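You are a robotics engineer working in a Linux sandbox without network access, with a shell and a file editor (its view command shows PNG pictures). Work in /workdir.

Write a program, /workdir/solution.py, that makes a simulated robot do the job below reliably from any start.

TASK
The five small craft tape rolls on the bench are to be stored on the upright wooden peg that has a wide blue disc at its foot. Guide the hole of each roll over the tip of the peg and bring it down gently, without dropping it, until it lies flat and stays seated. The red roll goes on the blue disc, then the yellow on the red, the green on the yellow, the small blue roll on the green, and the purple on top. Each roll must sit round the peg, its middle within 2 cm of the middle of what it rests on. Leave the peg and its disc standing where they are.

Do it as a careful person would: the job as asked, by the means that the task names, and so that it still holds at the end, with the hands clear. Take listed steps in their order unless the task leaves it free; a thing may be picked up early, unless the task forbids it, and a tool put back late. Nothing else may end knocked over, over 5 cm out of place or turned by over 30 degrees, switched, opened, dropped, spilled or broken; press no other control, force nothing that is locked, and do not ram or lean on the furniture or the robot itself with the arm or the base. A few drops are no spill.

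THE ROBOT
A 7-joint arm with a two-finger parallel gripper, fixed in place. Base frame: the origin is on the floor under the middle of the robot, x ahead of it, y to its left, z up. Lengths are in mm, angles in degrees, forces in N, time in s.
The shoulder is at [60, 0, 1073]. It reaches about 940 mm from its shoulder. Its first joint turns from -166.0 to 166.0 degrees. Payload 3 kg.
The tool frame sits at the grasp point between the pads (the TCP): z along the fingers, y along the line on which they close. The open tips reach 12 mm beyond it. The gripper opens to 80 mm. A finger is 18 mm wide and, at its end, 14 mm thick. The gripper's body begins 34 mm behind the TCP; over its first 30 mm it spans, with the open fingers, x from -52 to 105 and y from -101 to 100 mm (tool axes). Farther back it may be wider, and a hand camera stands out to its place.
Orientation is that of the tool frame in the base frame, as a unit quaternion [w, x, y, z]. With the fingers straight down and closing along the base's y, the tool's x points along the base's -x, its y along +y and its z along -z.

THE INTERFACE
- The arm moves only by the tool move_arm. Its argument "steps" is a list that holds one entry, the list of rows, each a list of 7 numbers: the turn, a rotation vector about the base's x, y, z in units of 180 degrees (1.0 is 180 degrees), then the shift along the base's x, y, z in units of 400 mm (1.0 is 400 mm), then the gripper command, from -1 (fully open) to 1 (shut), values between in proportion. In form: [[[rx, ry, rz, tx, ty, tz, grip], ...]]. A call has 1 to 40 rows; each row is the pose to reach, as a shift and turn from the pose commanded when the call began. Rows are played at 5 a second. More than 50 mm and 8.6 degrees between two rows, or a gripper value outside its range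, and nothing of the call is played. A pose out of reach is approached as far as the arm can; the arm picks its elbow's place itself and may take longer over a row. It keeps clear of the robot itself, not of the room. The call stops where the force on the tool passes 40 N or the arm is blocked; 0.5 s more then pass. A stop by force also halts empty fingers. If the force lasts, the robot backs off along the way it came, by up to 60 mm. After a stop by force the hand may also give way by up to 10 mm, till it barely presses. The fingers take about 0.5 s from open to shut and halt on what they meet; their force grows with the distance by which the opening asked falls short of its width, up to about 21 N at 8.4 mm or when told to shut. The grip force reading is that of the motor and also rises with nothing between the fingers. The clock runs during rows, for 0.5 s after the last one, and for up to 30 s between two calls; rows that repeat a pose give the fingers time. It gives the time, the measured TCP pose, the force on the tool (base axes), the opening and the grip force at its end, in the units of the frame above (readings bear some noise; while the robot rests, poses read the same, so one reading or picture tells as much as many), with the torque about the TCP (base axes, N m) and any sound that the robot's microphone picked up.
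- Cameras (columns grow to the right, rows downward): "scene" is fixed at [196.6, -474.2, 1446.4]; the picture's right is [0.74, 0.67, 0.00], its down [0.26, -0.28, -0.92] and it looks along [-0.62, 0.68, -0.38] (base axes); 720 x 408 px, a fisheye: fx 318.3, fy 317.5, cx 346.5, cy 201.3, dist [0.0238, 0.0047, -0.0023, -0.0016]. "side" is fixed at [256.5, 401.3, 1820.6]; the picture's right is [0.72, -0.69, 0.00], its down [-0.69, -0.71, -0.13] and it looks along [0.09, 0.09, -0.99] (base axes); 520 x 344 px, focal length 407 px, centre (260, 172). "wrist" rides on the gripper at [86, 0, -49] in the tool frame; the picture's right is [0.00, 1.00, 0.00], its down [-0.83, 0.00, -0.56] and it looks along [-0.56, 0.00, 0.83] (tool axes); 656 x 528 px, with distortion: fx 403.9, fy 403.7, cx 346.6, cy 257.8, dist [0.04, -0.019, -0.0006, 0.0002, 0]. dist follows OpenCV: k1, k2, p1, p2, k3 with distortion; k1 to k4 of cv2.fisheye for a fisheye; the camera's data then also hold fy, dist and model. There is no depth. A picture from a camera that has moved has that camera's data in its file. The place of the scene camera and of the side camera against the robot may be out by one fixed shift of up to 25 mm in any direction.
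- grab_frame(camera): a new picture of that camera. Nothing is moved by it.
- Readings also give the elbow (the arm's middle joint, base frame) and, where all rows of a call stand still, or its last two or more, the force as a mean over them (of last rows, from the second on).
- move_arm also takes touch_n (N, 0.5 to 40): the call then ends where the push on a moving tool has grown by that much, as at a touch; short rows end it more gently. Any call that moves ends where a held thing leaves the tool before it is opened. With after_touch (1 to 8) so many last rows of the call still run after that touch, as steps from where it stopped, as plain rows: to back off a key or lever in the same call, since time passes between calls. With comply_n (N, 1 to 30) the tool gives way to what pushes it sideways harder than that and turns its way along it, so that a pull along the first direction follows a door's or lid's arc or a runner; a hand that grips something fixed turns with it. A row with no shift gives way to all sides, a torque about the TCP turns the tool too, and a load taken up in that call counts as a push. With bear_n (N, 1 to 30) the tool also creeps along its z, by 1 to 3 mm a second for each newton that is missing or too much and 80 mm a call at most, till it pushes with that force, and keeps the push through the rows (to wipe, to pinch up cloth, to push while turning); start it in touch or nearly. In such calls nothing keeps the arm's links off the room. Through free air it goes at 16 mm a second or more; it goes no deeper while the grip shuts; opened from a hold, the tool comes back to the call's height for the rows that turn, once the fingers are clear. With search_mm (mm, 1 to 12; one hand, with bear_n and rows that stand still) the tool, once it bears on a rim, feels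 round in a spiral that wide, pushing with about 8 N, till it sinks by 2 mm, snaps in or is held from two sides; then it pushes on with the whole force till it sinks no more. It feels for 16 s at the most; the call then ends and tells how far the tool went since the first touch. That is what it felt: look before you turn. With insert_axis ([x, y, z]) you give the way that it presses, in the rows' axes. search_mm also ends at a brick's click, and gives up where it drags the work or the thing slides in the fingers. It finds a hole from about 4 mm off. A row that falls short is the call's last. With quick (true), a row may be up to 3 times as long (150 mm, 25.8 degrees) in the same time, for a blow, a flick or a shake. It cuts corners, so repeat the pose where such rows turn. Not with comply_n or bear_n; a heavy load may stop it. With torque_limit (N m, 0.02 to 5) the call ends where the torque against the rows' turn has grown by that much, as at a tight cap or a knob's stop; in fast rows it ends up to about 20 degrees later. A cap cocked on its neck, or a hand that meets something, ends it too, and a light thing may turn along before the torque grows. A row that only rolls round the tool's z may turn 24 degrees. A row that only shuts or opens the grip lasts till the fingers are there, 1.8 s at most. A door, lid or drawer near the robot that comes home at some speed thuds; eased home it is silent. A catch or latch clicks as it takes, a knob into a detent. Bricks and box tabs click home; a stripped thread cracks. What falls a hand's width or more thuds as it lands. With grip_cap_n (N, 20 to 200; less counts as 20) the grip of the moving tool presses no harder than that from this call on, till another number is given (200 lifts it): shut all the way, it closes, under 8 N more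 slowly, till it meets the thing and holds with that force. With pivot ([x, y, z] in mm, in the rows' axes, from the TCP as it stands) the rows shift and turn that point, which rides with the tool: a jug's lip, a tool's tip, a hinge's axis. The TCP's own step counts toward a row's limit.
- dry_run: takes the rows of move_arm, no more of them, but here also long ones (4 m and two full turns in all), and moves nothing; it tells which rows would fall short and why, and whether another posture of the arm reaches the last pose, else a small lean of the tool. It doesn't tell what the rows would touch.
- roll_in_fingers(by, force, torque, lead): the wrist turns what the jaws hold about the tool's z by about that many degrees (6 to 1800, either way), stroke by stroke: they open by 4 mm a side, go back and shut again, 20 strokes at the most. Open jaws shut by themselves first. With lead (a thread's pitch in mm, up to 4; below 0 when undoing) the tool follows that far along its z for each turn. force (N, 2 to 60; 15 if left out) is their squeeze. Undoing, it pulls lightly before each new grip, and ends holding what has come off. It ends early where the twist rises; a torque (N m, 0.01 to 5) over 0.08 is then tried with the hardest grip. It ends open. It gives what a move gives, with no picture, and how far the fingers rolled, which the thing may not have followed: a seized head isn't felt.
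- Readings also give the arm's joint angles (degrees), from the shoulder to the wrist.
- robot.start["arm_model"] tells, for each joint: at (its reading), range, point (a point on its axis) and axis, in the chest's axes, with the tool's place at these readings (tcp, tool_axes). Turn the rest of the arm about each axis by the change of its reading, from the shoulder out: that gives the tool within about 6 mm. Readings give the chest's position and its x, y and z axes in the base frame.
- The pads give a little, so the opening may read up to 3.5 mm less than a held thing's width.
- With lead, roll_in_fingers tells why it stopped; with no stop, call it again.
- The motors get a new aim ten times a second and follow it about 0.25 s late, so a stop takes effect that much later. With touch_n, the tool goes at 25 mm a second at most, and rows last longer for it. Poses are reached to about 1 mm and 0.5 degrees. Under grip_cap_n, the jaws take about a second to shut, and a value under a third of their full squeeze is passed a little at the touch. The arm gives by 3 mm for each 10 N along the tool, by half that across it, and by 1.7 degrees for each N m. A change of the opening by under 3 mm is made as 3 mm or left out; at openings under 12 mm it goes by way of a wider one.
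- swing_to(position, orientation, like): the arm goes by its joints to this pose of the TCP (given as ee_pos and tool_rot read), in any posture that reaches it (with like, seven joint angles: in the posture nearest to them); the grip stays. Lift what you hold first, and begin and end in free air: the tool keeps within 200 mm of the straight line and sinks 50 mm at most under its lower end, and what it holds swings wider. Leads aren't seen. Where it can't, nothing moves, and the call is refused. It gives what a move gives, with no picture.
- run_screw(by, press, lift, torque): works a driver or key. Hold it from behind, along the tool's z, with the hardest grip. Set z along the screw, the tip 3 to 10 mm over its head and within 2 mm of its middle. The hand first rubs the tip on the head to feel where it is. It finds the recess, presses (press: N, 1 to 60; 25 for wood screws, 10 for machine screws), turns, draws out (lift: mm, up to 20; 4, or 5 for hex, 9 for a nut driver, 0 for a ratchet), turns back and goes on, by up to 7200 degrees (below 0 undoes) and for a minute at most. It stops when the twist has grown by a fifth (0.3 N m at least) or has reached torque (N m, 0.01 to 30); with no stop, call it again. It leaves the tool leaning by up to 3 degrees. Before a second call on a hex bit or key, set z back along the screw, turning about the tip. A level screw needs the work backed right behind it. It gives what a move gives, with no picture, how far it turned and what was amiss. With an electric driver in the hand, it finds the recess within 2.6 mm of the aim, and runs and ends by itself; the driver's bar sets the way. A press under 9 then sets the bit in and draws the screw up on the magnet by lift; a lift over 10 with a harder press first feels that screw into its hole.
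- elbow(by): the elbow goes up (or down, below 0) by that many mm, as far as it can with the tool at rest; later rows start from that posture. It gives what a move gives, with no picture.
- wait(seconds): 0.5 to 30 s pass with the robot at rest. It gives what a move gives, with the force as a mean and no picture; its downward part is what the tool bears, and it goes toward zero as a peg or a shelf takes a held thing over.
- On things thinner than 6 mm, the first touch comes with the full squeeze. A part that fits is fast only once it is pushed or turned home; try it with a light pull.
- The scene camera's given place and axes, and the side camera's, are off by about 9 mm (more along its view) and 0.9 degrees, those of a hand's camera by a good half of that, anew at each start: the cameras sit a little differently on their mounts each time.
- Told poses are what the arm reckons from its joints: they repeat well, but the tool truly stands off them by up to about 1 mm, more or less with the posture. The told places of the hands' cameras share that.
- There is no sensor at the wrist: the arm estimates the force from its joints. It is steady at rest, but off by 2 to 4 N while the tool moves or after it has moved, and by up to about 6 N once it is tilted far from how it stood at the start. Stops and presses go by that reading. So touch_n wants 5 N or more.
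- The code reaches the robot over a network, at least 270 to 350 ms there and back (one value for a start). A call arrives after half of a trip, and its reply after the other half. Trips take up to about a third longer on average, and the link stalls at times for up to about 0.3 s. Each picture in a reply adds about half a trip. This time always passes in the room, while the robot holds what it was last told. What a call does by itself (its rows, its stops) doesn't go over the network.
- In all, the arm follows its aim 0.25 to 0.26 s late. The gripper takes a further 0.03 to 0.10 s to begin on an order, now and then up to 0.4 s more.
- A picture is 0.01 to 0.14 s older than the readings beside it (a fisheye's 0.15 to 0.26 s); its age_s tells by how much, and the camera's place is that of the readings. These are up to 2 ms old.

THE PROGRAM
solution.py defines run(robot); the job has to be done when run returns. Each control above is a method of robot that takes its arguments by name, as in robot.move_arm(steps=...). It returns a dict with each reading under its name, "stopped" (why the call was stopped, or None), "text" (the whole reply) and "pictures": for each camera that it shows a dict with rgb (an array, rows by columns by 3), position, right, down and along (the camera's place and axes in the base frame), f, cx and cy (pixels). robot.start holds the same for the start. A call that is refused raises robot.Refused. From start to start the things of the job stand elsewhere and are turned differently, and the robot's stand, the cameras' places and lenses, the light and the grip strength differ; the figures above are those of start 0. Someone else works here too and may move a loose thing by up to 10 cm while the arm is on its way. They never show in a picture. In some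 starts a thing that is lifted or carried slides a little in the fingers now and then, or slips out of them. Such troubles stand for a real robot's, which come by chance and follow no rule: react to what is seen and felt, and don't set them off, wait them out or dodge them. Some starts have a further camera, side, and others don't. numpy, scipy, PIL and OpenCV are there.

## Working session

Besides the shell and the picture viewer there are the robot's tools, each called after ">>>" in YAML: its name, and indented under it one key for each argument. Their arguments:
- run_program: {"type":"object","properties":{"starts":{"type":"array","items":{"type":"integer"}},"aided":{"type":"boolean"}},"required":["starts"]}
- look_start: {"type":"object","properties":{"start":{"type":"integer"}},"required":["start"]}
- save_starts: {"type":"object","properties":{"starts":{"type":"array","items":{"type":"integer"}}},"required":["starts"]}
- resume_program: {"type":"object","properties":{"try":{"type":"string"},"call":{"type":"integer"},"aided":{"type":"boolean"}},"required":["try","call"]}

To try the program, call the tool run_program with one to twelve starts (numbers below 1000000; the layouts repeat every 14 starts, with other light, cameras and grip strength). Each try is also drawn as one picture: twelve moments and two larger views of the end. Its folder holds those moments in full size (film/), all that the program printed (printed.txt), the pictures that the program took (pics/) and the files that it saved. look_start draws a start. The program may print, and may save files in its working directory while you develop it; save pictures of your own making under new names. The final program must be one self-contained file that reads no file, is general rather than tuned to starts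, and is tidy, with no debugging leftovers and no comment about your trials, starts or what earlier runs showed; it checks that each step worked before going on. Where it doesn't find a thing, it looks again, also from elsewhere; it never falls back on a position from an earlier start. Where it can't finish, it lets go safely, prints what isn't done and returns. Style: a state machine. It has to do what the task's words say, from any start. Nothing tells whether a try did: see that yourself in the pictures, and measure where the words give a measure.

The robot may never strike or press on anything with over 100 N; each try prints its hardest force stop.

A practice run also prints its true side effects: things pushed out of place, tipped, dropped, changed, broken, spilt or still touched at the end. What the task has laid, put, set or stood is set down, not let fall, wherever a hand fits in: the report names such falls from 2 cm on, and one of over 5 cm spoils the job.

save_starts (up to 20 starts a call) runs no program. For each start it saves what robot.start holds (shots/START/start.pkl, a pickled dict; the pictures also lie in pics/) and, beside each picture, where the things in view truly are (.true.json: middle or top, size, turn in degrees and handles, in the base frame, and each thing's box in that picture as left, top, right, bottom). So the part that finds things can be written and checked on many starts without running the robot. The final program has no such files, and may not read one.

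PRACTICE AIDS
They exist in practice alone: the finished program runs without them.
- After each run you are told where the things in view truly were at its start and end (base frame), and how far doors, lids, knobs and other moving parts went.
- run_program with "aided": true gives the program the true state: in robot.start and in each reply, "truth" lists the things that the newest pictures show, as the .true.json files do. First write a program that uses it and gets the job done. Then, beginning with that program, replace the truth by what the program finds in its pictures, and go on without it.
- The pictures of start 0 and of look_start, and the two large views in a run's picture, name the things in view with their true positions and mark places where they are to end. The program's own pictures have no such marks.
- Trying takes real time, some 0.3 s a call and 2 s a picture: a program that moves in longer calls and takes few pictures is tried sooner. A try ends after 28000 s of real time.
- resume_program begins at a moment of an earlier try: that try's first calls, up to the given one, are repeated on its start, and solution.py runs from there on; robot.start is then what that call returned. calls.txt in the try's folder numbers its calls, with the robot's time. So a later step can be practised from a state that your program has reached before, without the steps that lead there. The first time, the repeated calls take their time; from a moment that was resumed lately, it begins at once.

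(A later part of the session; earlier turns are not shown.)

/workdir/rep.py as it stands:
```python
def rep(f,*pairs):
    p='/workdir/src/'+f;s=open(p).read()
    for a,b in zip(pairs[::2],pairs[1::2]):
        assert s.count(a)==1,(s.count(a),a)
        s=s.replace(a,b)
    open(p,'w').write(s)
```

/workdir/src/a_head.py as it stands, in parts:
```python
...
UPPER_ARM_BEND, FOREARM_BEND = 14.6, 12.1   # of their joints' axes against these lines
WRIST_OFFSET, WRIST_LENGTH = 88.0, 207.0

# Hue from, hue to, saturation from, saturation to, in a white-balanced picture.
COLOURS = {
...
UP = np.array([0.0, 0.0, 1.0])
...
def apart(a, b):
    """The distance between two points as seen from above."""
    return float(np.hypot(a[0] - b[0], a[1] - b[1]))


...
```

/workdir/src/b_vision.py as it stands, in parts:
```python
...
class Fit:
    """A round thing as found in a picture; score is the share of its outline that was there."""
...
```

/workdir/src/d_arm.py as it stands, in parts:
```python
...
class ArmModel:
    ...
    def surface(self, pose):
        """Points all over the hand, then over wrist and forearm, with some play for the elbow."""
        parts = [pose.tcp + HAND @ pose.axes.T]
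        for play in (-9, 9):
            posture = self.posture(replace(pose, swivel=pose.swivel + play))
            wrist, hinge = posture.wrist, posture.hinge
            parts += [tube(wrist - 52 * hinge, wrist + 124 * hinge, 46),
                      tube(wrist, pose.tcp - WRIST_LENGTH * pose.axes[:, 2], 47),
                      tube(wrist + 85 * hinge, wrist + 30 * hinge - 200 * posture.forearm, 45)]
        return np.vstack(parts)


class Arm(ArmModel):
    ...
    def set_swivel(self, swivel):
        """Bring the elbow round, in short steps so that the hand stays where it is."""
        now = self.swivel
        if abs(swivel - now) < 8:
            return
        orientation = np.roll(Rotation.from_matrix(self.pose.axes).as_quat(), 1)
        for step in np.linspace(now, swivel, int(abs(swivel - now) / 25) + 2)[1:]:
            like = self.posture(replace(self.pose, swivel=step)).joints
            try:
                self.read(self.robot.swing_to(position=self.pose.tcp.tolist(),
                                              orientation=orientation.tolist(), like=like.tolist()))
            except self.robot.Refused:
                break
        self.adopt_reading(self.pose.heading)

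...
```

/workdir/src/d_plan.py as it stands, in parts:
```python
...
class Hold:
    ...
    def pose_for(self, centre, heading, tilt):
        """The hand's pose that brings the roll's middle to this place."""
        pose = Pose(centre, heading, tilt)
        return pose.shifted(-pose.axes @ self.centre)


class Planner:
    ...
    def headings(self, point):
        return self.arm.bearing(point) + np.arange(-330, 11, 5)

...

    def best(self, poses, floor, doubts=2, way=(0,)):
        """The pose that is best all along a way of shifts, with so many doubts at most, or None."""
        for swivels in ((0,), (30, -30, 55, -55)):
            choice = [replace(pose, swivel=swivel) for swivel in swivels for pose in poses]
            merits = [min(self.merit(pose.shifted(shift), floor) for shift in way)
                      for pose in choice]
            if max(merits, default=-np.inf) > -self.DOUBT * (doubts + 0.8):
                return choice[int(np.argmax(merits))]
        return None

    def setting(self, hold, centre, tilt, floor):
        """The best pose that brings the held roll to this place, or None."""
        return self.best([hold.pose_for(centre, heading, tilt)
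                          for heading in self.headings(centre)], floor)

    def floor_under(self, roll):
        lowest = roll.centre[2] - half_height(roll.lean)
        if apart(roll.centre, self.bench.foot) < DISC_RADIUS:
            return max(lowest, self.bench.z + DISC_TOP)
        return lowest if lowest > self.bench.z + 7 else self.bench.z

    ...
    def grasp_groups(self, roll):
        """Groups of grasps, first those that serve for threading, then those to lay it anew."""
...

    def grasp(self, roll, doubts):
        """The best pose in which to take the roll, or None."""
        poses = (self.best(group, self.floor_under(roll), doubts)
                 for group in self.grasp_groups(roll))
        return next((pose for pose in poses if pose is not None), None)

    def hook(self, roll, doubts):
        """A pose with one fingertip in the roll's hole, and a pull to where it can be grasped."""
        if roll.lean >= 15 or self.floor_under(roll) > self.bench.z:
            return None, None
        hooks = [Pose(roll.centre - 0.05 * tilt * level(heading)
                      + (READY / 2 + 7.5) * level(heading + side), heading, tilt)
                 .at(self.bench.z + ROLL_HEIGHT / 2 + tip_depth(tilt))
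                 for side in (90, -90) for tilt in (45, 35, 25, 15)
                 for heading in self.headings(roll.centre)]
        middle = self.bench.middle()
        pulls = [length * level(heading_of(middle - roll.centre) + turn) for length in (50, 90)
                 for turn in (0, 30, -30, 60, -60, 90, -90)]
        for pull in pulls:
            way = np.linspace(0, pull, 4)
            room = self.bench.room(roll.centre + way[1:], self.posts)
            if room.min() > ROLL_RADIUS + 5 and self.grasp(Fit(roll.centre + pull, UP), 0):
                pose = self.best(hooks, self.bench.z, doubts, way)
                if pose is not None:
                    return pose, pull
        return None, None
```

```bash
cd /workdir && sed -n 1,330p src/e_job.py
```

```text
# ---------------------------------------------------------------- the job

class Job:
    """The state machine. Each state is a method that returns the next one."""

    STATES_PER_ROLL = 70

    def __init__(self, robot):
        self.robot = robot
        self.arm = Arm(robot)
        self.bench = Bench(robot, self.arm.shoulder)
        self.states_used = 0    # for the present roll
        self.grasp = None       # the planned pose at the roll
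        self.pull = None        # how the roll is to be drawn, if it can't be grasped where it is
        self.failed = []        # poses that proved blocked or out of reach
        self.looked_round = []  # places round which the free space has been looked at
        self.hold = None        # the roll in the fingers
        self.tip = None         # the peg's tip as last sighted
        self.last_place = None  # where the present roll was last known to be
        self.felt_seat = False
        self.trouble = "too many attempts"

    def run(self):
        state = self.find_peg
        while state not in (self.finish, self.give_up):
            self.states_used += 1
            try:
                state = state() if self.states_used <= self.STATES_PER_ROLL else self.give_up
            except self.robot.Refused as refusal:
                state = self.fail(f"a call was refused ({refusal})")
        state()

    # -- helpers

    @property
    def colour(self):
        return ORDER[self.bench.piled]

    @property
    def safe_z(self):
        return self.arm.tcp[2] if self.bench.z is None else self.bench.z + TRAVEL_HEIGHT

    @property
    def seat(self):
        """Where the present roll's middle is to end."""
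        return at_height(self.bench.foot, self.bench.z + DISC_TOP + (self.bench.piled + 0.5) * ROLL_HEIGHT)

    def fail(self, trouble):
        self.trouble = trouble
        return self.give_up

    def travel(self, goal):
        return self.arm.travel(goal, self.safe_z)

    def go_over(self, pose):
        """Go to the safe height over a planned pose and take up its posture."""
        if not self.travel(self.arm.drawn_in(pose.at(self.safe_z))):
            return False
        self.arm.set_swivel(pose.swivel)
        return True

    def rise(self):
        if self.arm.tcp[2] < self.safe_z - 3:
            self.arm.follow([self.arm.drawn_in(self.arm.pose.at(self.safe_z))], speed=90)

    def look_at(self, point, swing, tilt, height):
        """A picture from this height with the point a little above its middle, if reach allows."""
        pose = Pose(at_height(point, self.bench.z + height), self.arm.bearing(point) + swing, tilt)
        eye = pose.tcp + pose.axes @ CAMERA_PLACE
        back = (eye[2] - point[2]) * np.tan(np.radians(tilt - CAMERA_DOWN_TILT + 7))
        shift = at_height(point - back * level(pose.heading) - eye, 0)
        self.travel(self.arm.drawn_in(pose.shifted(shift), ARM_LENGTH - 50))
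        return self.bench.picture()

    def own_side(self, swing):
        """This swing or its mirror image, whichever is nearer to the present one."""
        return swing if self.arm.swing(self.arm.pose) > -180 else -360 - swing

    def planner(self):
        return Planner(self.arm, self.bench, self.failed)

    def look_for_roll(self, view):
        """Note the loose rolls in this picture. True if the present one is among them."""
        for colour in ORDER[self.bench.piled + 1:]:
            self.bench.note_roll(view, colour)
        found = self.bench.note_roll(view, self.colour, thorough=True)
        self.bench.note_bare(view)
        return found

    def measure_hold(self, view):
        arm = self.arm
        expected = Fit(arm.tcp + arm.axes @ self.hold.centre, arm.axes @ self.hold.axis)
        fit = find_held(view, self.colour, expected, arm.axes)
        return fit and Hold((fit.centre - arm.tcp) @ arm.axes, fit.axis @ arm.axes)

    def let_go(self):
        self.arm.set_opening(READY)
        self.hold = None
        self.last_place = at_height(self.arm.tcp, self.bench.z)
        self.rise()

    # -- states

    def find_peg(self):
        """Look round from high up till the disc is seen."""
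        arm = self.arm
        first = arm.bearing(arm.tcp)
        for radius, height in ((550, 200), (450, 270)):
            for turn in (0, 30, -30, -60, 60, 90, -90):
                bearing = np.clip(first + turn, -130, 130)
                pose = Pose(arm.shoulder + radius * level(bearing) + height * UP, bearing - 180, 8)
                arm.travel(pose, pose.tcp[2])
                view = self.bench.picture()
                if self.bench.note_disc(view):
                    for colour in ORDER:
                        self.bench.note_roll(view, colour)
                    return self.survey
        return self.fail("the peg was not found")

    def survey(self):
        """Look at the things from several sides, which also calibrates the camera."""
        bench, views, disc_seen = self.bench, [], 0
        for swing, tilt, height in ((-180, 12, 390), (-270, 38, 340), (-170, 25, 290),
                                    (-80, 42, 330)):
            view = self.look_at(bench.middle(), swing, tilt, height)
            disc_seen += bench.note_disc(view)
            for colour in ORDER:
                bench.note_roll(view, colour)
            views.append(view)
        if not disc_seen:
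            self.bench = Bench(self.robot, self.arm.shoulder)
            return self.find_peg
        bench.calibrated = True
        for view in views:
            bench.note_bare(view)
        return self.plan

    def search(self):
        """Look for the present roll, near where it was and then farther and farther round."""
        self.bench.forget_roll(self.colour)
        self.arm.opening = WIDE
        foot = self.bench.foot
        near = self.bench.middle() if self.last_place is None else self.last_place
        sweep = [self.arm.shoulder + 680 * level(self.arm.bearing(foot) + turn)
                 for turn in (25, -25, -50, 50)]
        looks = [(near, self.own_side(-80), 34, 340), (near, -180, 15, 380),
                 (foot, -270, 36, 300), (foot, -70, 36, 300)]
        looks += [(at_height(point, self.bench.z), -130, 25, 380) for point in sweep]
        for look in looks:
            view = self.look_at(*look)
            self.bench.note_disc(view)
            if self.look_for_roll(view):
                return self.plan
        if self.felt_seat:
            return self.next_roll
        return self.fail(f"the {self.colour} roll was not found")

    def plan(self):
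        """Choose from which side to take the roll."""
        roll = self.bench.rolls.get(self.colour)
        if roll is None:
            return self.search
        self.last_place, self.felt_seat = at_height(roll.centre, self.bench.z), False
        looked_round = any(apart(place, roll.centre) < 40 for place in self.looked_round)
        planner = self.planner()
        for doubts in range(3):
            self.grasp, self.pull = planner.grasp(roll, doubts), None
            if self.grasp is None and looked_round:
                self.grasp, self.pull = planner.hook(roll, doubts)
            if self.grasp is not None:
                return self.hover
            if not looked_round:
                return self.look_round
        return self.fail(f"the hand can't get at the {self.colour} roll")

    def look_round(self):
        """See more of the free space round a roll that is hard to get at."""
        self.looked_round.append(self.last_place)
        outward = self.arm.bearing(self.last_place)
        for turn, swing, tilt in ((120, -30, 25), (-120, -30, 25), (120, -100, 45), (180, -180, 20),
                                  (-120, -270, 45)):
            self.bench.note_bare(self.look_at(self.last_place + 90 * level(outward + turn),
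                                              swing, tilt, 370))
        return self.plan

    def hover(self):
        """Go over the roll and see that all is still as planned."""
        if not self.go_over(self.grasp):
            return self.blocked
        return self.confirm_roll(8) or self.approach

    def approach(self):
        """Sink till the tips are just above the roll, and look at it from close by."""
        self.arm.opening = READY
        if not self.arm.creep(self.grasp.shifted(36 * UP), FIRM_TOUCH):
            return self.blocked
        return self.confirm_roll(4) or (self.take if self.pull is None else self.draw_out)

    def confirm_roll(self, allowed_shift):
        """Aim the grasp anew by a fresh picture; if things have changed, give the state to go to."""
        bench = self.bench
        before = bench.rolls[self.colour]
        view = bench.picture()
        bench.note_disc(view)
        if not self.look_for_roll(view):
            return self.search
        roll = bench.rolls[self.colour]
        if apart(roll.centre, before.centre) > allowed_shift or abs(roll.axis @ before.axis) < 0.96:
            return self.plan
        self.grasp = self.grasp.shifted(roll.centre - before.centre)
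        planner = self.planner()
        merit = planner.merit(replace(self.grasp, swivel=self.arm.swivel), planner.floor_under(roll))
        return None if np.isfinite(merit) else self.blocked

    def blocked(self):
        """Back off upwards from a grasp that didn't work, to try another."""
        self.failed.append(self.grasp)
        self.let_go()
        return self.plan

    def draw_out(self):
        """Slide the roll, by a fingertip in its hole, to where it can be grasped."""
        arm, hook, roll = self.arm, self.grasp, self.bench.rolls[self.colour]
        arm.follow([hook.at(arm.pose.tcp[2])])
        drawn = arm.creep(hook, FIRM_TOUCH) and arm.creep(hook.shifted(self.pull), FIRM_TOUCH)
        self.bench.rolls[self.colour] = Fit(roll.centre + at_height(arm.tcp - hook.tcp, 0), UP)
        return self.plan if drawn else self.blocked

    def take(self):
        """Sink round the roll, feeling for what it lies on, and close the fingers."""
        arm, grasp, roll = self.arm, self.grasp, self.bench.rolls[self.colour]
        arm.follow([grasp.at(arm.pose.tcp[2])])
        if roll.lean < 15:
            if not arm.feel_down(grasp.tcp[2] - TIP_GAP, early=6):
                return self.blocked
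            floor = arm.tcp[2] - tip_depth(grasp.tilt)
            if arm.stopped and abs(floor - self.bench.z) < 3:
                self.bench.note_touch(floor)
            arm.follow([grasp.at(arm.tcp[2] + TIP_GAP)])
        elif not arm.lower(grasp.tcp[2], LIGHT_TOUCH) and arm.tcp[2] > grasp.tcp[2] + 6:
            return self.blocked
        arm.set_opening(SQUEEZE)
        if not arm.holds or arm.width > 2 * ROLL_RADIUS + 5:
            return self.blocked
        self.hold = Hold((roll.centre - arm.tcp) @ arm.axes * [1, 0, 1],
                         unit(roll.axis @ arm.axes * [1, 0, 1]))
        self.bench.forget_roll(self.colour)
        return self.carry if self.hold.fits_peg() else self.lay_down

    def carry(self):
        """Bring the roll beside the peg, the camera straight above the tip."""
        arm, seat, tilt = self.arm, self.seat, self.hold.thread_tilt
        self.rise()
        if not arm.holds:
            return self.lost
        seated = self.planner().setting(self.hold, seat, tilt, self.bench.z + PEG_HEIGHT)
        if seated is None:
            return self.fail("the hand can't get at the peg")
        pose = Pose(seat, seated.heading, CAMERA_DOWN_TILT - 7)
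        arrived = self.travel(pose.shifted(-pose.axes @ CAMERA_PLACE).at(self.safe_z))
        if not arm.holds:
            return self.lost
        if not arrived:
            self.failed.append(seated)
            return self.carry
        return self.sight

    def sight(self):
        """Measure, in one picture, the peg's tip and how the roll sits in the fingers."""
        bench = self.bench
        before = bench.foot
        view = bench.picture()
        hold = self.measure_hold(view)
        self.hold = hold or self.hold
        if not bench.note_disc(view):
            return self.refind_peg
        if apart(bench.foot, before) > 8:
            return self.carry
        if hold is None or not hold.fits_peg():
            return self.lay_down
        over_disc = at_height(bench.foot, bench.z + PEG_HEIGHT - PEG_DOME)
        tip = find_tip(view, over_disc)
        self.tip = at_height(over_disc if tip is None else tip, bench.z + PEG_HEIGHT)
        return self.align

    def refind_peg(self):
        for swing, tilt in ((self.own_side(-70), 38), (-180, 12)):
            if self.bench.note_disc(self.look_at(self.bench.foot, swing, tilt, 320)):
                return self.carry
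        return self.fail("the peg was not found again")

    def align(self):
        """Bring the hole over the tip and see that the roll hasn't slid meanwhile."""
        arm, hold = self.arm, self.hold
        pose = hold.pose_for(self.tip + UP * (ROLL_HEIGHT / 2 + 9), arm.pose.heading,
                             hold.thread_tilt)
        arrived = arm.follow([pose.at(max(pose.tcp[2], self.safe_z)), pose], speed=80)
        if not arm.holds:
            return self.lost
        if not arrived:
            self.failed.append(pose)
            return self.carry
        now = self.measure_hold(self.bench.picture())
        if now is not None and apart(arm.tcp + arm.axes @ now.centre, self.tip) > 3:
            return self.carry
        return self.thread

    def thread(self):
        """Bring the roll down the peg till it is felt to rest on the pile."""
        arm = self.arm
        seated = self.hold.pose_for(self.seat, arm.pose.heading, arm.pose.tilt)
        down = arm.feel_down(seated.tcp[2], early=9)
        if not arm.holds:
            return self.lost
        if not down:
            self.failed.append(seated)
            return self.carry
        self.felt_seat = bool(arm.stopped)
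        return self.release

    def release(self):
        self.let_go()
        return self.inspect

    def lost(self):
        """The roll has left the fingers: it may be on the peg or anywhere on the bench."""
        self.let_go()
        return self.inspect if apart(self.last_place, self.bench.foot) < 40 else self.search

    def lay_down(self):
```

```bash
cd /workdir && sed -n 331,800p src/e_job.py; cat src/z_debug.txt; cat hooks/p3.txt; ls hooks
```

```text
        """Lay the roll flat on a free spot, to take it anew."""
        arm, hold = self.arm, self.hold
        self.rise()
        tilt = float(np.clip(hold.level_tilt, *BENCH_TILTS))
        for doubts, spot in product(range(3), self.bench.free_spots(arm.tcp)[:12]):
            centre = spot + UP * half_height(hold.level_tilt - tilt)
            pose = self.planner().setting(hold, centre, tilt, spot[2], doubts)
            if pose is not None:
                break
        else:
            return self.fail(f"there is no room to lay the {self.colour} roll down")
        z = max(pose.tcp[2], spot[2] + tip_depth(tilt))
        down = arm.holds and self.go_over(pose) and arm.feel_down(z, early=16)
        if not arm.holds:
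            return self.lost
        if not down:
            self.failed.append(pose)
            return self.lay_down
        self.let_go()
        self.bench.rolls[self.colour] = Fit(spot + UP * ROLL_HEIGHT / 2, UP)
        return self.plan

    def inspect(self):
        """Look at the pile from the side: every roll so far has to be in its place."""
        foot = self.bench.foot
        for swing in (self.own_side(-45), self.own_side(-65)):
            view = self.look_at(foot + UP * 70, swing, 62, TRAVEL_HEIGHT)
            self.bench.note_disc(view)
            if all(is_on_peg(view, self.bench.foot, place) for place in range(self.bench.piled + 1)):
                return self.next_roll
        return self.search

    def next_roll(self):
        self.bench.piled += 1
        self.states_used, self.failed, self.felt_seat, self.last_place = 0, [], False, None
        return self.plan if self.bench.piled < len(ORDER) else self.finish

    def finish(self):
        self.rise()
        print("Done: all five rolls are on the peg.")

    def give_up(self):
        """Lay down what is held, get clear and tell what is left."""
        try:
            for _ in range(3):
                if self.hold is not None and self.arm.holds:
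                    self.lay_down()
            if self.arm.holds:
                self.arm.lower(self.bench.z, LIGHT_TOUCH)
            self.arm.set_opening(READY)
            self.rise()
        except self.robot.Refused as refusal:
            print(f"The arm could not be cleared: {refusal}")
        print(f"Not done: {self.trouble}. Not on the peg: {', '.join(ORDER[self.bench.piled:])}.")


def run(robot):
    Job(robot).run()


# ======== DEBUG
import pickle, time
class _Proxy:
    def __init__(s, r):
        s.r=r; s.start=r.start; s.Refused=r.Refused; s.truth=r.start.get('truth'); s.last=r.start; s.n=0; s.pics=[]; s.f=open('dbg.txt','w'); s.state=''
    def log(s,*a): print(*a,file=s.f,flush=True)
    def swing_to(s,**k):
        s.log('    swing_to like',np.round(k['like']).astype(int).tolist(),'swivel now',s.job.arm.swivel)
        try: return s.move_arm(s.r.swing_to,**k)
        except s.Refused as e: s.log('    REFUSED',e); raise
    def move_arm(s,fn=None,**k):
        o=(fn or s.r.move_arm)(**k); s.n+=1; s.truth=o.get('truth'); s.last=o
        extra=[l for l in o['text'].split('\n') if not l.startswith(('clock','ee_','tool_','contact','wrist_','gripper_','finger_','joint','elbow','chest'))]
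        s.log('    #%d t=%.0f'%(s.n,o['clock']),o['ee_pos'],'w',o['gripper_width'],'q',np.round(o['joint angles']).astype(int).tolist(),'F',o['contact_force'],' '.join(extra).replace("the force on the tool changed by as much as was asked; the commanded pose now lies on the row's line, as far along as the tool got",'TOUCH'))
        return o
    def grab_frame(s,**k):
        o=s.r.grab_frame(**k); s.n+=1; s.truth=o.get('truth')
        s.pics.append(dict(n=s.n,state=s.state,truth=s.truth,mount=s.job.bench.mount,gain=s.job.bench.gain,tcp=s.job.arm.tcp,axes=s.job.arm.axes,z=s.job.bench.z,foot=s.job.bench.foot,piled=s.job.bench.piled))
        s.log('    #%d pic'%s.n)
        return o
    def __getattr__(s,n):
        s.n+=1
        return getattr(s.r,n)
def run(robot):
    P=_Proxy(robot); job=P.job=Job(P); G=Job.run.__globals__
    def wf(n):
        f=G[n]
        def g(*a,**k):
            o=f(*a,**k)
            tag=[x for x in a[1:3] if isinstance(x,(str,int))]
            if isinstance(o,Fit): P.log('      ',n,*tag,o.centre.round(1),'lean %.0f'%o.lean,'score %.2f'%o.score)
            elif n!='find_roll' and o is not True: P.log('      ',n,*tag,o if not isinstance(o,np.ndarray) else o.round(1))
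            return o
        G[n]=g
    for n in ('find_roll','find_disc','find_tip','find_held','is_on_peg'): wf(n)
    def ws(n):
        f=getattr(job,n)
        def g():
            P.state=n; b=job.bench; t=''
            if P.truth and job.bench.piled<5:
                ts=[t for t in P.truth if t['name']=='craft tape roll']
                if len(ts)==5: t='TRUE %s tilt %s tool %s'%(ts[job.bench.piled]['centre'],ts[job.bench.piled]['tilt'],((ts[job.bench.piled]['centre']-job.arm.tcp)@job.arm.axes).round(1))
            h=job.hold
            P.log(n.upper(),job.bench.piled,'swing %.0f t%.0f sv%.0f'%(job.arm.swing(job.arm.pose),job.arm.pose.tilt,job.arm.swivel),'hold %s %.0f'%(h.centre.round(1),h.level_tilt) if h else '',t,('mount %s z %.1f cpu %.0f'%(b.mount.round(2),b.z,time.process_time())) if n in('plan','finish') else '')
            if '_hook' in G: G['_hook'](n,job,P)
            return f()
        setattr(job,n,g)
    for n in 'find_peg survey search plan hover approach blocked draw_out take carry sight refind_peg align thread release lost lay_down inspect next_roll finish give_up look_round'.split():
        if hasattr(job,n): ws(n)
    try: job.run()
    finally: pickle.dump(P.pics,open('log.pkl','wb'))
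def _hook(n,job,P):
    if n=='find_peg': job.bench.piled=3
p3.txt
```

```bash
cd /workdir; cat mc.py t.py off.py summ.sh rep.py lay.py; ls runs | tail -40
```

```text
# map of how a roll at each place could be got at, on the logged survey of a run
from off import *
import time,re
from multiprocessing import Pool
def setup(run):
    L=load(run);n=int(run.split('start')[1].split('_')[0])
    st=pickle.load(open(f'shots/{n%14}/start.pkl','rb'));st.setdefault('stopped',None)
    class R: start=st
    job=Job(R);b=job.bench;vs=[]
    for l in L.values():
        if l['state'] not in('find_peg','survey'): break
        v=view(l);v.remount(b.mount)
        if b.note_disc(v) or b.foot is not None:
            for c in ORDER: b.note_roll(v,c)
        if l['state']=='survey': vs.append(v)
    b.calibrated=True
    for v in vs: b.note_bare(v)
    a=job.arm;a.pose=Pose(at_height(b.foot,1080)-140*level(a.bearing(b.foot)-45),a.bearing(b.foot)-45,62);a.elbow=a.posture(a.pose).elbow
    return job
def one(run):
    job=setup(run);b=job.bench;rs=dict(b.rolls);rng=np.random.default_rng(0);out=[]
    for k,c in enumerate(ORDER):
        job.bench.piled=k;b.rolls={x:rs[x] for x in ORDER[k:]};res='';bad=[]
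        for i in range(N+1):
            for _ in range(50):
                p=rs[c].centre+(rng.uniform(40,100)*level(rng.uniform(0,360)) if i else 0)
                if b.room(p[None],b.posts(c))[0]>ROLL_RADIUS+10: break
            roll=b.rolls[c]=Fit(p,UP);pl=job.planner();t=time.process_time();r='X'
            for d in range(3):
                g=pl.grasp(roll,d)
                if g: r=('.' if g.tilt==50 else ',' if g.tilt>40 else 'r') if d==0 else 'D';break
                g,pull=pl.hook(roll,d)
                if g: r='h' if d==0 else 'H';break
            if i==0: r+="%5.0f t%.0f sv%3.0f "%(job.arm.swing(g),g.tilt,g.swivel) if g else ""
            res+=r
            if r in 'XDH': bad.append('%s(%.0f,%.0f r%.0f %.0fs)'%(r,*p[:2],apart(p,job.arm.shoulder),time.process_time()-t))
        out.append('%s %-6s %s %s'%(run,c,res,' '.join(bad)))
    return '\n'.join(out)
N=20
if __name__=='__main__':
    cv2.setNumThreads(1)
    runs=['007_start%d'%i for i in range(1,9)]+['008_start%d'%i for i in range(9,15)]
    with Pool() as p:
        for o in p.imap(one,runs): print(o,flush=True)
from mc import *
def f(run):
    job=setup(run);b=job.bench;rs=dict(b.rolls);sp=b.space
    H=(sp.gaps<0).sum(2).T[::-1];im=cv2.applyColorMap((H*25).astype(np.uint8),cv2.COLORMAP_BONE);im=cv2.resize(im,None,fx=2,fy=2,interpolation=0);s=run
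    px=lambda p:(int((p[0]-sp.corner[0])/2),int(480-(p[1]-sp.corner[1])/2))
    cv2.circle(im,px(b.foot),29,(255,100,0),1)
    for k,c in enumerate(ORDER):
        b.piled=k;b.rolls={x:rs[x] for x in ORDER[k:]};pl=job.planner();g=pl.grasp(rs[c],0);col=[(0,0,255),(0,255,255),(0,255,0),(255,100,0),(255,0,255)][k]
        cv2.circle(im,px(rs[c].centre),11,col,1)
        if g: cv2.line(im,px(g.tcp),px(g.tcp-100*level(g.heading)),col,1)
        s+=' | %4.0f t%.0f sv%.0f m%.0f'%(job.arm.swing(g),g.tilt,g.swivel,pl.merit(g,b.z)) if g else ' | NONE'
    print(s);return im
with Pool() as p: ims=p.map(f,['007_start%d'%i for i in range(1,9)]+['008_start%d'%i for i in range(9,15)])
mont(ims,'v/a.png',5,340,340)
import pickle,json,glob,sys
exec(''.join(open('/workdir/src/'+f).read() for f in ('a_head.py','b_vision.py','c_map.py','d_arm.py','d_plan.py','e_job.py')))
from mont import mont
def load(run):
    L=pickle.load(open(f'/workdir/runs/{run}/log.pkl','rb'))
    fs=sorted(glob.glob(f'/workdir/runs/{run}/pics/*_wrist.png'),key=lambda f:int(f.split('/')[-1].split('_')[0]))[1:]
    assert len(fs)==len(L),(len(fs),len(L))
    for l,f in zip(L,fs): l['file']=f
    return {l['n']:l for l in L}
def view(l):
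    p=json.load(open(l['file'][:-3]+'json'));p['rgb']=cv2.imread(l['file'])[:,:,::-1]
    return View(p,l['mount'],l['gain'] if l['gain'] is not None else np.ones(3))
def show(run,ns,out='v/a.png',cols=4,w=440):
    L=load(run);ims=[]
    for n in ns:
        im=cv2.imread(L[n]['file']);cv2.putText(im,'%d %s'%(n,L[n]['state']),(5,25),0,0.9,(0,255,255),2);ims.append(im)
    mont(ims,out,min(cols,len(ims)),w,int(w*528/656))
#!/bin/bash
# summary of the unusual in runs
for d in /workdir/runs/$1_*; do echo "== $(basename $d) $(grep -c ' pic' $d/dbg.txt) pics $(grep -c swing_to $d/dbg.txt) swings; $(grep -E '^FINISH' $d/dbg.txt | sed 's/.* z / z /'); $(grep '^TAKE' $d/dbg.txt | awk '{printf "%s/%s/%s ",$4,$5,$6}')"; grep -nE "^LOST|^BLOCK|^DRAW|^SEARCH|^LAY|^REFIND|^GIVE|REFUSED|leant|find_tip None|find_held .* None|is_on_peg|stopped in row [0-9]*: [^T]|sound|hear|short|reach" $d/dbg.txt | cut -c1-200; done
def rep(f,*pairs):
    p='/workdir/src/'+f;s=open(p).read()
    for a,b in zip(pairs[::2],pairs[1::2]):
        assert s.count(a)==1,(s.count(a),a)
        s=s.replace(a,b)
    open(p,'w').write(s)
import pickle,json,glob,sys,numpy as np
for s in map(int,sys.argv[1:]):
    d=pickle.load(open(f'shots/{s}/start.pkl','rb'))
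    th={}
    for f in glob.glob(f'shots/{s}/pics/*.true.json'):
        for t in json.load(open(f))['things']:
            th.setdefault((t['name'],tuple(t['centre'])),[t,[]])[1].append(f.split('_')[-1][:2])
    print('==',s,d['ee_pos'],d['tool_rot'],d['joint angles'],d['chest position'],list(d['pictures']))
    w=d['pictures']['wrist'];print('  wrist',w['position']-d['ee_pos'],w['along'],w['f'],w['cx'],w['cy'],w['rgb'].shape,w.get('dist'),w.get('model'))
    for k,(t,c) in sorted(th.items()):
        print('   ',k,t.get('size',t),t.get('yaw'),t.get('tilt'),t.get('foot_top_z'),c, 'r=%.0f'%np.hypot(t['centre'][0]-60,t['centre'][1]))
002_start10
003_start10
004_start0
004_start10
004_start5
005_start5
006_start0
006_start5
007_start1
007_start2
007_start3
007_start4
007_start5
007_start6
007_start7
007_start8
008_start10
008_start11
008_start12
008_start13
008_start14
008_start15
008_start16
008_start9
009_start14
010_start1
011_start0
011_start1
011_start14
011_start15
012_start14
```

View /workdir/v/a.png

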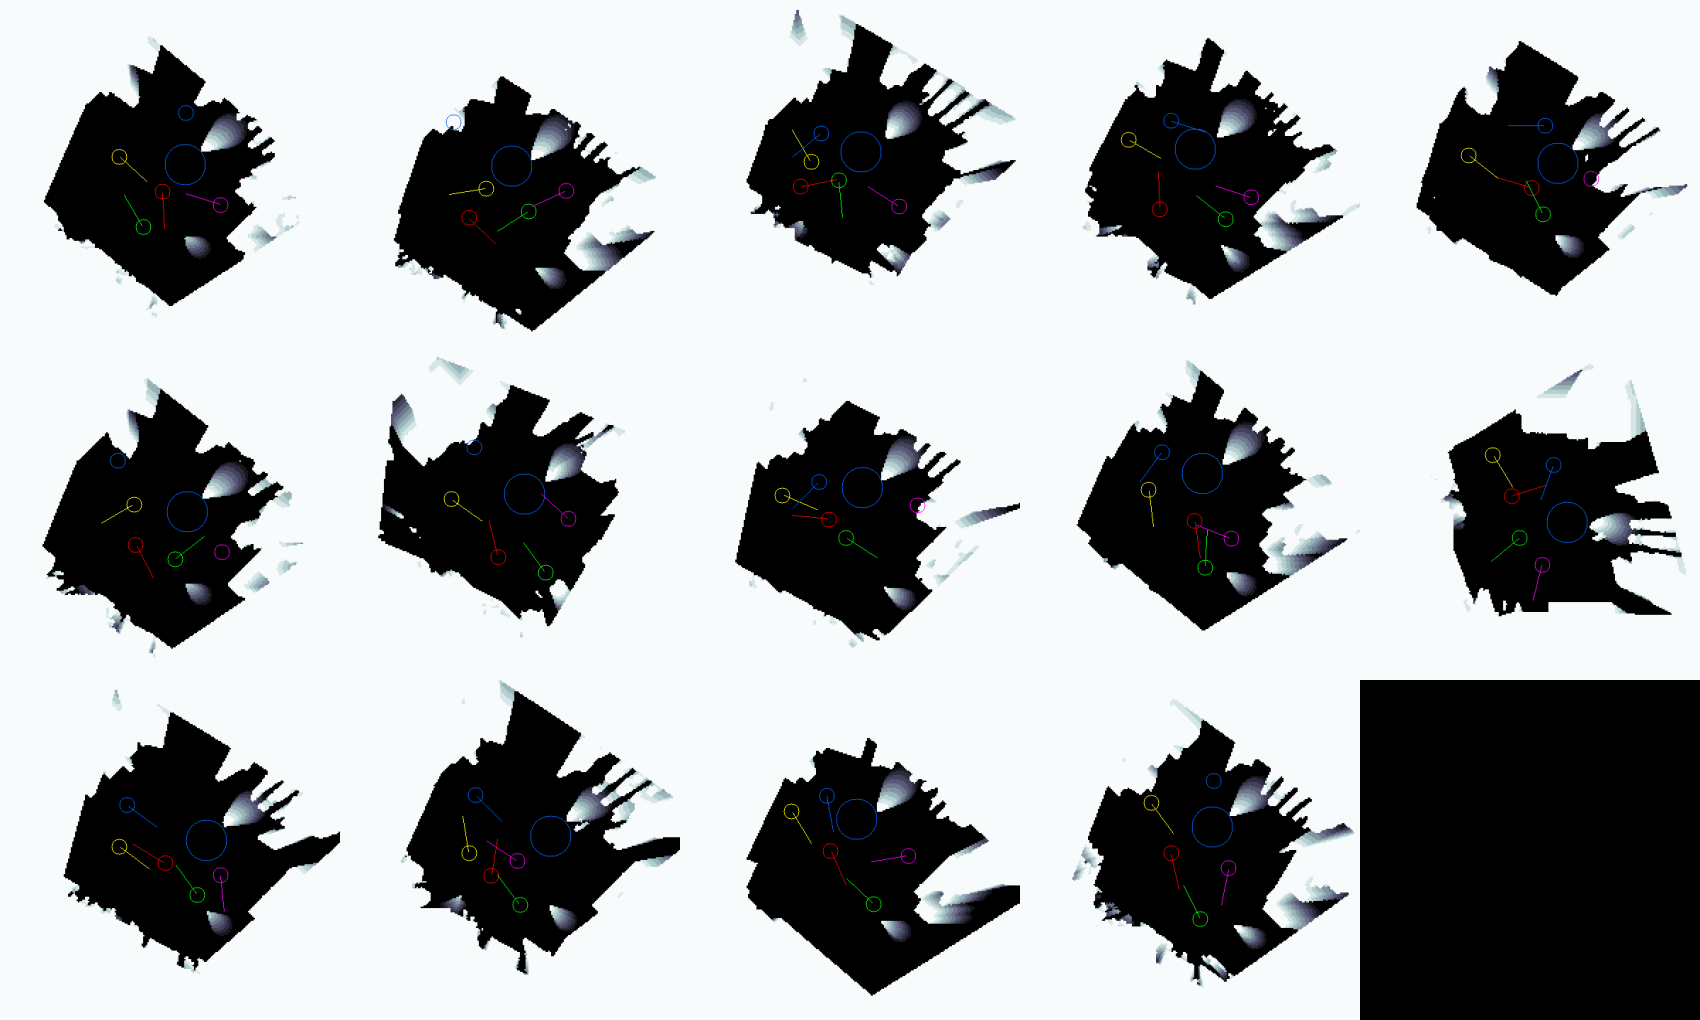

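View /workdir/start0/pics/000_side.png

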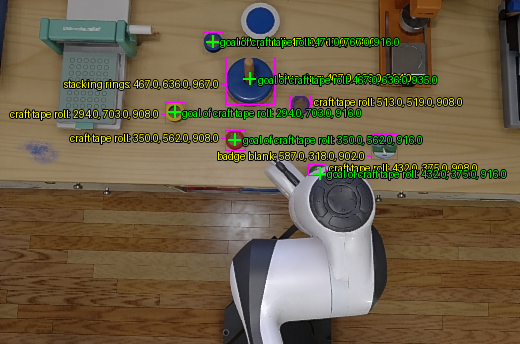

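```bash
cd /workdir && python3 - <<'E'
from rep import rep
rep('d_plan.py','''    def setting(self, hold, centre, tilt, floor):
        """The best pose that brings the held roll to this place, or None."""
        return self.best([hold.pose_for(centre, heading, tilt)
                          for heading in self.headings(centre)], floor)
''','''    def setting(self, hold, centre, tilt, floor, doubts=2):
        """The best pose that brings the held roll to this place, or None."""
        return self.best([hold.pose_for(centre, heading, tilt)
                          for heading in self.headings(centre)], floor, doubts)
''','def best(self, poses, floor, doubts=2, way=(0,)):','def best(self, poses, floor, doubts, way=(0,)):')
rep('a_head.py','WRIST_OFFSET, WRIST_LENGTH = 88.0, 207.0\n','WRIST_OFFSET, WRIST_LENGTH = 88.0, 207.0\nELBOW_PLAY = 9.0                            # how far the elbow may stand off its plan\n')
rep('d_arm.py','for play in (-9, 9):','for play in (-ELBOW_PLAY, ELBOW_PLAY):','if abs(swivel - now) < 8:','if abs(swivel - now) < ELBOW_PLAY - 1:')
rep('e_job.py','''        planner = self.planner()
        merit = planner.merit(replace(self.grasp, swivel=self.arm.swivel), planner.floor_under(roll))
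''','''        planner, swivel = self.planner(), self.arm.swivel
        swivel = np.clip(self.grasp.swivel, swivel - ELBOW_PLAY, swivel + ELBOW_PLAY)
        merit = planner.merit(replace(self.grasp, swivel=swivel), planner.floor_under(roll))
''','''        looked_round = any(apart(place, roll.centre) < 40 for place in self.looked_round)
        planner = self.planner()
        for doubts in range(3):
            self.grasp, self.pull = planner.grasp(roll, doubts), None
            if self.grasp is None and looked_round:
                self.grasp, self.pull = planner.hook(roll, doubts)
            if self.grasp is not None:
                return self.hover
            if not looked_round:
                return self.look_round
''','''        planner = self.planner()
        self.grasp, self.pull = planner.straight_grasp(roll), None
        if self.grasp is not None:
            return self.hover
        if all(apart(place, roll.centre) > 40 for place in self.looked_round):
            return self.look_round
        for doubts in range(3):
            self.grasp = planner.any_grasp(roll, doubts)
            if self.grasp is None:
                self.grasp, self.pull = planner.hook(roll, doubts)
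            if self.grasp is not None:
                return self.hover
''')
rep('d_plan.py','''    def grasp(self, roll, doubts):
        """The best pose in which to take the roll, or None."""
''','''    def straight_grasp(self, roll):
        """The best grasp of the first choice that leaves no doubt, or None."""
        return self.best(next(self.grasp_groups(roll)), self.floor_under(roll), 0)

    def any_grasp(self, roll, doubts):
        """The best pose in which to take the roll at all, or None."""
''','self.grasp(Fit(roll.centre + pull, UP), 0)','self.any_grasp(Fit(roll.centre + pull, UP), 0)')
E
sed -i 's/pl\.grasp(/pl.any_grasp(/' mc.py t.py; ./build.sh debug hooks/p3.txt
```

```text
ok (2384, 3)
```

>>> resume_program:
  try: "008_start14"
  call: 78
  aided: true

```text
start 14: the program ran to its end; ended at 533 s after 125 calls; force stops 0; side effects: none; picture: runs/013_start14/film.png
truly, at the start (base frame, mm): craft tape roll middle [350.0, 562.0, 908.0], turned 145.0 degrees; blue ring middle [467.0, 636.0, 924.0], turned -135.0 degrees; craft tape roll middle [294.0, 703.0, 908.0], turned -53.0 degrees; craft tape roll middle [432.0, 376.0, 908.0], turned 150.0 degrees; craft tape roll middle [471.0, 767.0, 908.0], turned -139.0 degrees; craft tape roll middle [513.0, 519.0, 908.0], turned -107.0 degrees; badge blank middle [587.0, 318.0, 902.0], turned -45.0 degrees
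truly, at the end (base frame, mm): craft tape roll middle [466.0, 637.0, 942.0], turned 175.0 degrees; blue ring middle [467.0, 637.0, 924.0], turned -135.0 degrees; craft tape roll middle [467.0, 635.0, 957.0], turned -57.0 degrees; craft tape roll middle [467.0, 636.0, 972.0], turned -153.0 degrees; craft tape roll middle [466.0, 637.0, 987.0], turned 174.0 degrees; craft tape roll middle [467.0, 636.0, 1002.0], turned -103.0 degrees; stacking rings middle [467.0, 636.0, 967.0], turned -135.0 degrees; badge blank middle [587.0, 318.0, 902.0], turned -45.0 degrees; blue paint dish middle [586.0, 730.0, 906.0], turned -135.0 degrees; badge press die middle [761.0, 422.0, 922.0], slid to 0.0 (shut 0.0, open 80.0); badge press lever middle [821.0, 457.0, 1144.0], turned to -0.0 degrees (shut 0.0, open 60.0); badge press ram middle [820.0, 481.0, 965.0], slid to -0.0 (shut 0.0, open 25.0); badge press middle [802.0, 463.0, 975.0], turned -45.0 degrees; flat paint brush middle [596.0, 876.0, 987.0], turned -133.0 degrees; acrylic paint bottle middle [811.0, 736.0, 947.0], turned -17.0 degrees; acrylic paint bottle middle [735.0, 813.0, 947.0], turned -36.0 degrees
truly, parts that move: embossing roller crank turns from 0 (shut) to 840 (open) degrees: 0 at the start, 0 to 0 on the way, 0 at the end; embossing roller pattern flap turns from 0 (shut) to 110 (open) degrees: -0 at the start, -0 to -0 on the way, -0 at the end; embossing roller platform slides from 0 (shut) to 220 (open) mm: 0 at the start, 0 to 0 on the way, 0 at the end; badge press lever turns from 0 (shut) to 60 (open) degrees: -0 at the start, -0 to -0 on the way, -0 at the end; badge press die slides from 0 (shut) to 80 (open) mm: 0 at the start, 0 to 0 on the way, 0 at the end; badge press ram slides from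 0 (shut) to 25 (open) mm: -0 at the start, -0 to -0 on the way, -0 at the end
Done: all five rolls are on the peg.
```

```bash
cd /workdir && grep -v '^       find\|^    #' runs/013_start14/dbg.txt | cut -c1-230; grep -E 'leant|stopped in' runs/013_start14/dbg.txt | cut -c1-250
```

```text
FIND_PEG 0 swing -25 t50 sv-15   
SURVEY 3 swing -180 t8 sv-3  TRUE [526.0, 779.0, 908.0] tilt 0 tool [-404.6   -2.8  312. ] 
PLAN 3 swing -91 t42 sv-12  TRUE [526.0, 779.0, 908.0] tilt 0 tool [-120.8 -242.6  319.1] mount [-2.92  9.18 -9.08 -0.62 -0.28  0.46] z 899.5 cpu 2
LOOK_ROUND 3 swing -91 t42 sv-12  TRUE [526.0, 779.0, 908.0] tilt 0 tool [-120.8 -242.6  319.1] 
PLAN 3 swing -258 t45 sv-3  TRUE [526.0, 779.0, 908.0] tilt 0 tool [-112.   315.9  396.4] mount [-2.92  9.18 -9.08 -0.62 -0.28  0.46] z 899.5 cpu 3
HOVER 3 swing -258 t45 sv-3  TRUE [526.0, 779.0, 908.0] tilt 0 tool [-112.   315.9  396.4] 
    swing_to like [60, 59, 5, 40, -35, 48, -132] swivel now -24
    swing_to like [70, 59, -18, 42, -12, 45, -138] swivel now -6
    swing_to like [78, 63, -40, 42, 12, 45, -146] swivel now 12
    swing_to like [83, 70, -60, 40, 36, 48, -152] swivel now 33
APPROACH 3 swing -30 t43 sv51   
TAKE 3 swing -30 t43 sv51   
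BLOCKED 3 swing -30 t43 sv48   
PLAN 3 swing -30 t43 sv45   mount [-3.13  9.39 -9.47 -0.6  -0.27  0.65] z 899.1 cpu 17
HOVER 3 swing -30 t43 sv45   
    swing_to like [84, 70, -60, 41, 54, 41, -179] swivel now 36
APPROACH 3 swing -12 t45 sv51   
DRAW_OUT 3 swing -12 t45 sv48   
BLOCKED 3 swing -14 t45 sv48   
PLAN 3 swing -14 t45 sv48   mount [-3.23  9.36 -9.59 -0.61 -0.26  0.64] z 899.2 cpu 42
HOVER 3 swing -14 t45 sv48   
    swing_to like [75, 59, -26, 42, 21, 48, -178] swivel now 45
    swing_to like [64, 57, 0, 43, -6, 46, -169] swivel now 21
APPROACH 3 swing -7 t35 sv0  TRUE [501.0, 780.0, 908.0] tilt 0 tool [-91.3  36.9 144.9] 
DRAW_OUT 3 swing -7 t35 sv0   
PLAN 3 swing -9 t35 sv0   mount [-3.25  9.35 -9.61 -0.61 -0.26  0.64] z 899.2 cpu 90
LOOK_ROUND 3 swing -9 t35 sv0   
PLAN 3 swing -258 t45 sv15  TRUE [458.0, 762.0, 908.0] tilt 0 tool [-109.5  268.9  403.6] mount [-3.25  9.35 -9.61 -0.61 -0.26  0.64] z 899.2 cpu 91
HOVER 3 swing -258 t45 sv15  TRUE [458.0, 762.0, 908.0] tilt 0 tool [-109.5  268.9  403.6] 
APPROACH 3 swing -15 t20 sv3  TRUE [458.0, 762.0, 908.0] tilt 0 tool [-44.8  -4.5 166. ] 
TAKE 3 swing -15 t20 sv0   
LAY_DOWN 3 swing -15 t20 sv3 hold [-1.1 -0.   8.3] 20  
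PLAN 3 swing -55 t20 sv3   mount [-3.15  9.49 -9.08 -0.59 -0.27  0.64] z 898.7 cpu 93
HOVER 3 swing -55 t20 sv3   
APPROACH 3 swing -55 t50 sv6  TRUE [335.0, 652.0, 908.0] tilt 0 tool [-126.1   -1.   115. ] 
TAKE 3 swing -55 t50 sv12  TRUE [335.0, 652.0, 908.0] tilt 0 tool [-30.   -1.2  31.8] 
CARRY 3 swing -55 t50 sv12 hold [-4.3 -0.   9.1] 50 TRUE [335.0, 652.0, 908.0] tilt 0 tool [-2.8 -0.8  8.2] 
SIGHT 3 swing -59 t27 sv6 hold [-4.3 -0.   9.1] 50 TRUE [414.0, 634.0, 1070.0] tilt 23 tool [-3.7 -0.4  8.1] 
ALIGN 3 swing -59 t27 sv6 hold [-4.4 -0.3  9.1] 51 TRUE [414.0, 634.0, 1070.0] tilt 23 tool [-3.7 -0.4  8.1] 
THREAD 3 swing -55 t50 sv12 hold [-4.4 -0.3  9.1] 51 TRUE [467.0, 637.0, 1052.0] tilt 0 tool [-2.7 -0.7  8.7] 
RELEASE 3 swing -56 t50 sv15 hold [-4.4 -0.3  9.1] 51 TRUE [466.0, 637.0, 987.0] tilt 0 tool [-3.5 -0.3  8.1] 
INSPECT 3 swing -56 t50 sv12  TRUE [466.0, 637.0, 987.0] tilt 0 tool [-67.7  -0.5  62. ] 
NEXT_ROLL 3 swing -54 t62 sv6  TRUE [466.0, 637.0, 987.0] tilt 0 tool [-13.8  -0.7 169.8] 
PLAN 4 swing -54 t62 sv6  TRUE [513.0, 519.0, 908.0] tilt 0 tool [-74.2 124.5 225. ] mount [-3.43  9.17 -9.08 -0.63 -0.24  0.63] z 898.7 cpu 95
HOVER 4 swing -54 t62 sv6  TRUE [513.0, 519.0, 908.0] tilt 0 tool [-74.2 124.5 225. ] 
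    swing_to like [40, 17, 0, 103, 60, 56, 77] swivel now 24
APPROACH 4 swing -300 t50 sv0  TRUE [513.0, 519.0, 908.0] tilt 0 tool [-127.3   -1.4  114.5] 
TAKE 4 swing -300 t50 sv-3   
CARRY 4 swing -300 t50 sv-3 hold [-3.7  0.   9.4] 50  
SIGHT 4 swing -301 t27 sv0 hold [-3.7  0.   9.4] 50  
ALIGN 4 swing -301 t27 sv0 hold [-3.5 -0.4  9.5] 50 TRUE [486.0, 587.0, 1069.0] tilt 23 tool [-2.7 -0.4  8.8] 
THREAD 4 swing -305 t50 sv-6 hold [-3.5 -0.4  9.5] 50 TRUE [466.0, 636.0, 1051.0] tilt 0 tool [-1.9 -0.5  9.3] 
RELEASE 4 swing -305 t50 sv-6 hold [-3.5 -0.4  9.5] 50 TRUE [467.0, 636.0, 1002.0] tilt 0 tool [-2.2 -0.1  9.4] 
INSPECT 4 swing -305 t50 sv-6  TRUE [467.0, 636.0, 1002.0] tilt 0 tool [-54.9   0.3  53.4] 
NEXT_ROLL 4 swing -306 t62 sv-3  TRUE [467.0, 636.0, 1002.0] tilt 0 tool [-9.000e-01  1.000e-01  1.629e+02] 
FINISH 5 swing -306 t62 sv-3   mount [-2.95  8.42 -9.   -0.71 -0.3   0.73] z 898.7 cpu 96
    #33 t=265 [521.9, 776.0, 926.6] w 54.0 q [81, 79, -51, 41, 28, 35, -145] F [-1.4, 0.5, 3.2] stopped in row 10: TOUCH
    #35 t=268 [520.9, 776.0, 926.7] w 54.0 q [81, 79, -50, 42, 28, 35, -145] F [0.3, 1.5, 1.5] stopped in row 4: TOUCH
    #47 t=318 [471.5, 803.8, 923.2] w 54.0 q [87, 77, -49, 50, 50, 25, -179] F [0.2, 0.9, 1.2] stopped in row 10: TOUCH
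    #77 t=421 [455.8, 760.0, 914.1] w 54.0 q [65, 62, -3, 50, -4, 49, -161] F [-2.1, 2.0, 1.4] stopped in row 12: TOUCH
    #83 t=440 [332.4, 650.8, 915.0] w 43.2 q [79, 33, -11, 99, -17, 39, -109] F [-2.5, -1.1, 6.9] stopped in row 18: TOUCH
    #92 t=461 [329.6, 650.0, 914.4] w 54.2 q [92, 34, -22, 104, -62, 36, -66] F [-1.4, -0.3, 2.7] stopped in row 12: TOUCH
    #100 t=478 [462.1, 636.5, 994.9] w 43.2 q [83, 35, -24, 93, -50, 41, -81] F [-2.9, 0.4, 1.5] stopped in row 18: TOUCH
    #113 t=511 [514.8, 513.9, 914.3] w 54.0 q [36, 31, 5, 105, 69, 47, 60] F [1.2, -0.4, 1.8] stopped in row 12: TOUCH
    #121 t=526 [469.3, 630.7, 1009.7] w 43.4 q [41, 32, 11, 92, 57, 46, 79] F [0.1, 1.2, 3.2] stopped in row 15: TOUCH
```

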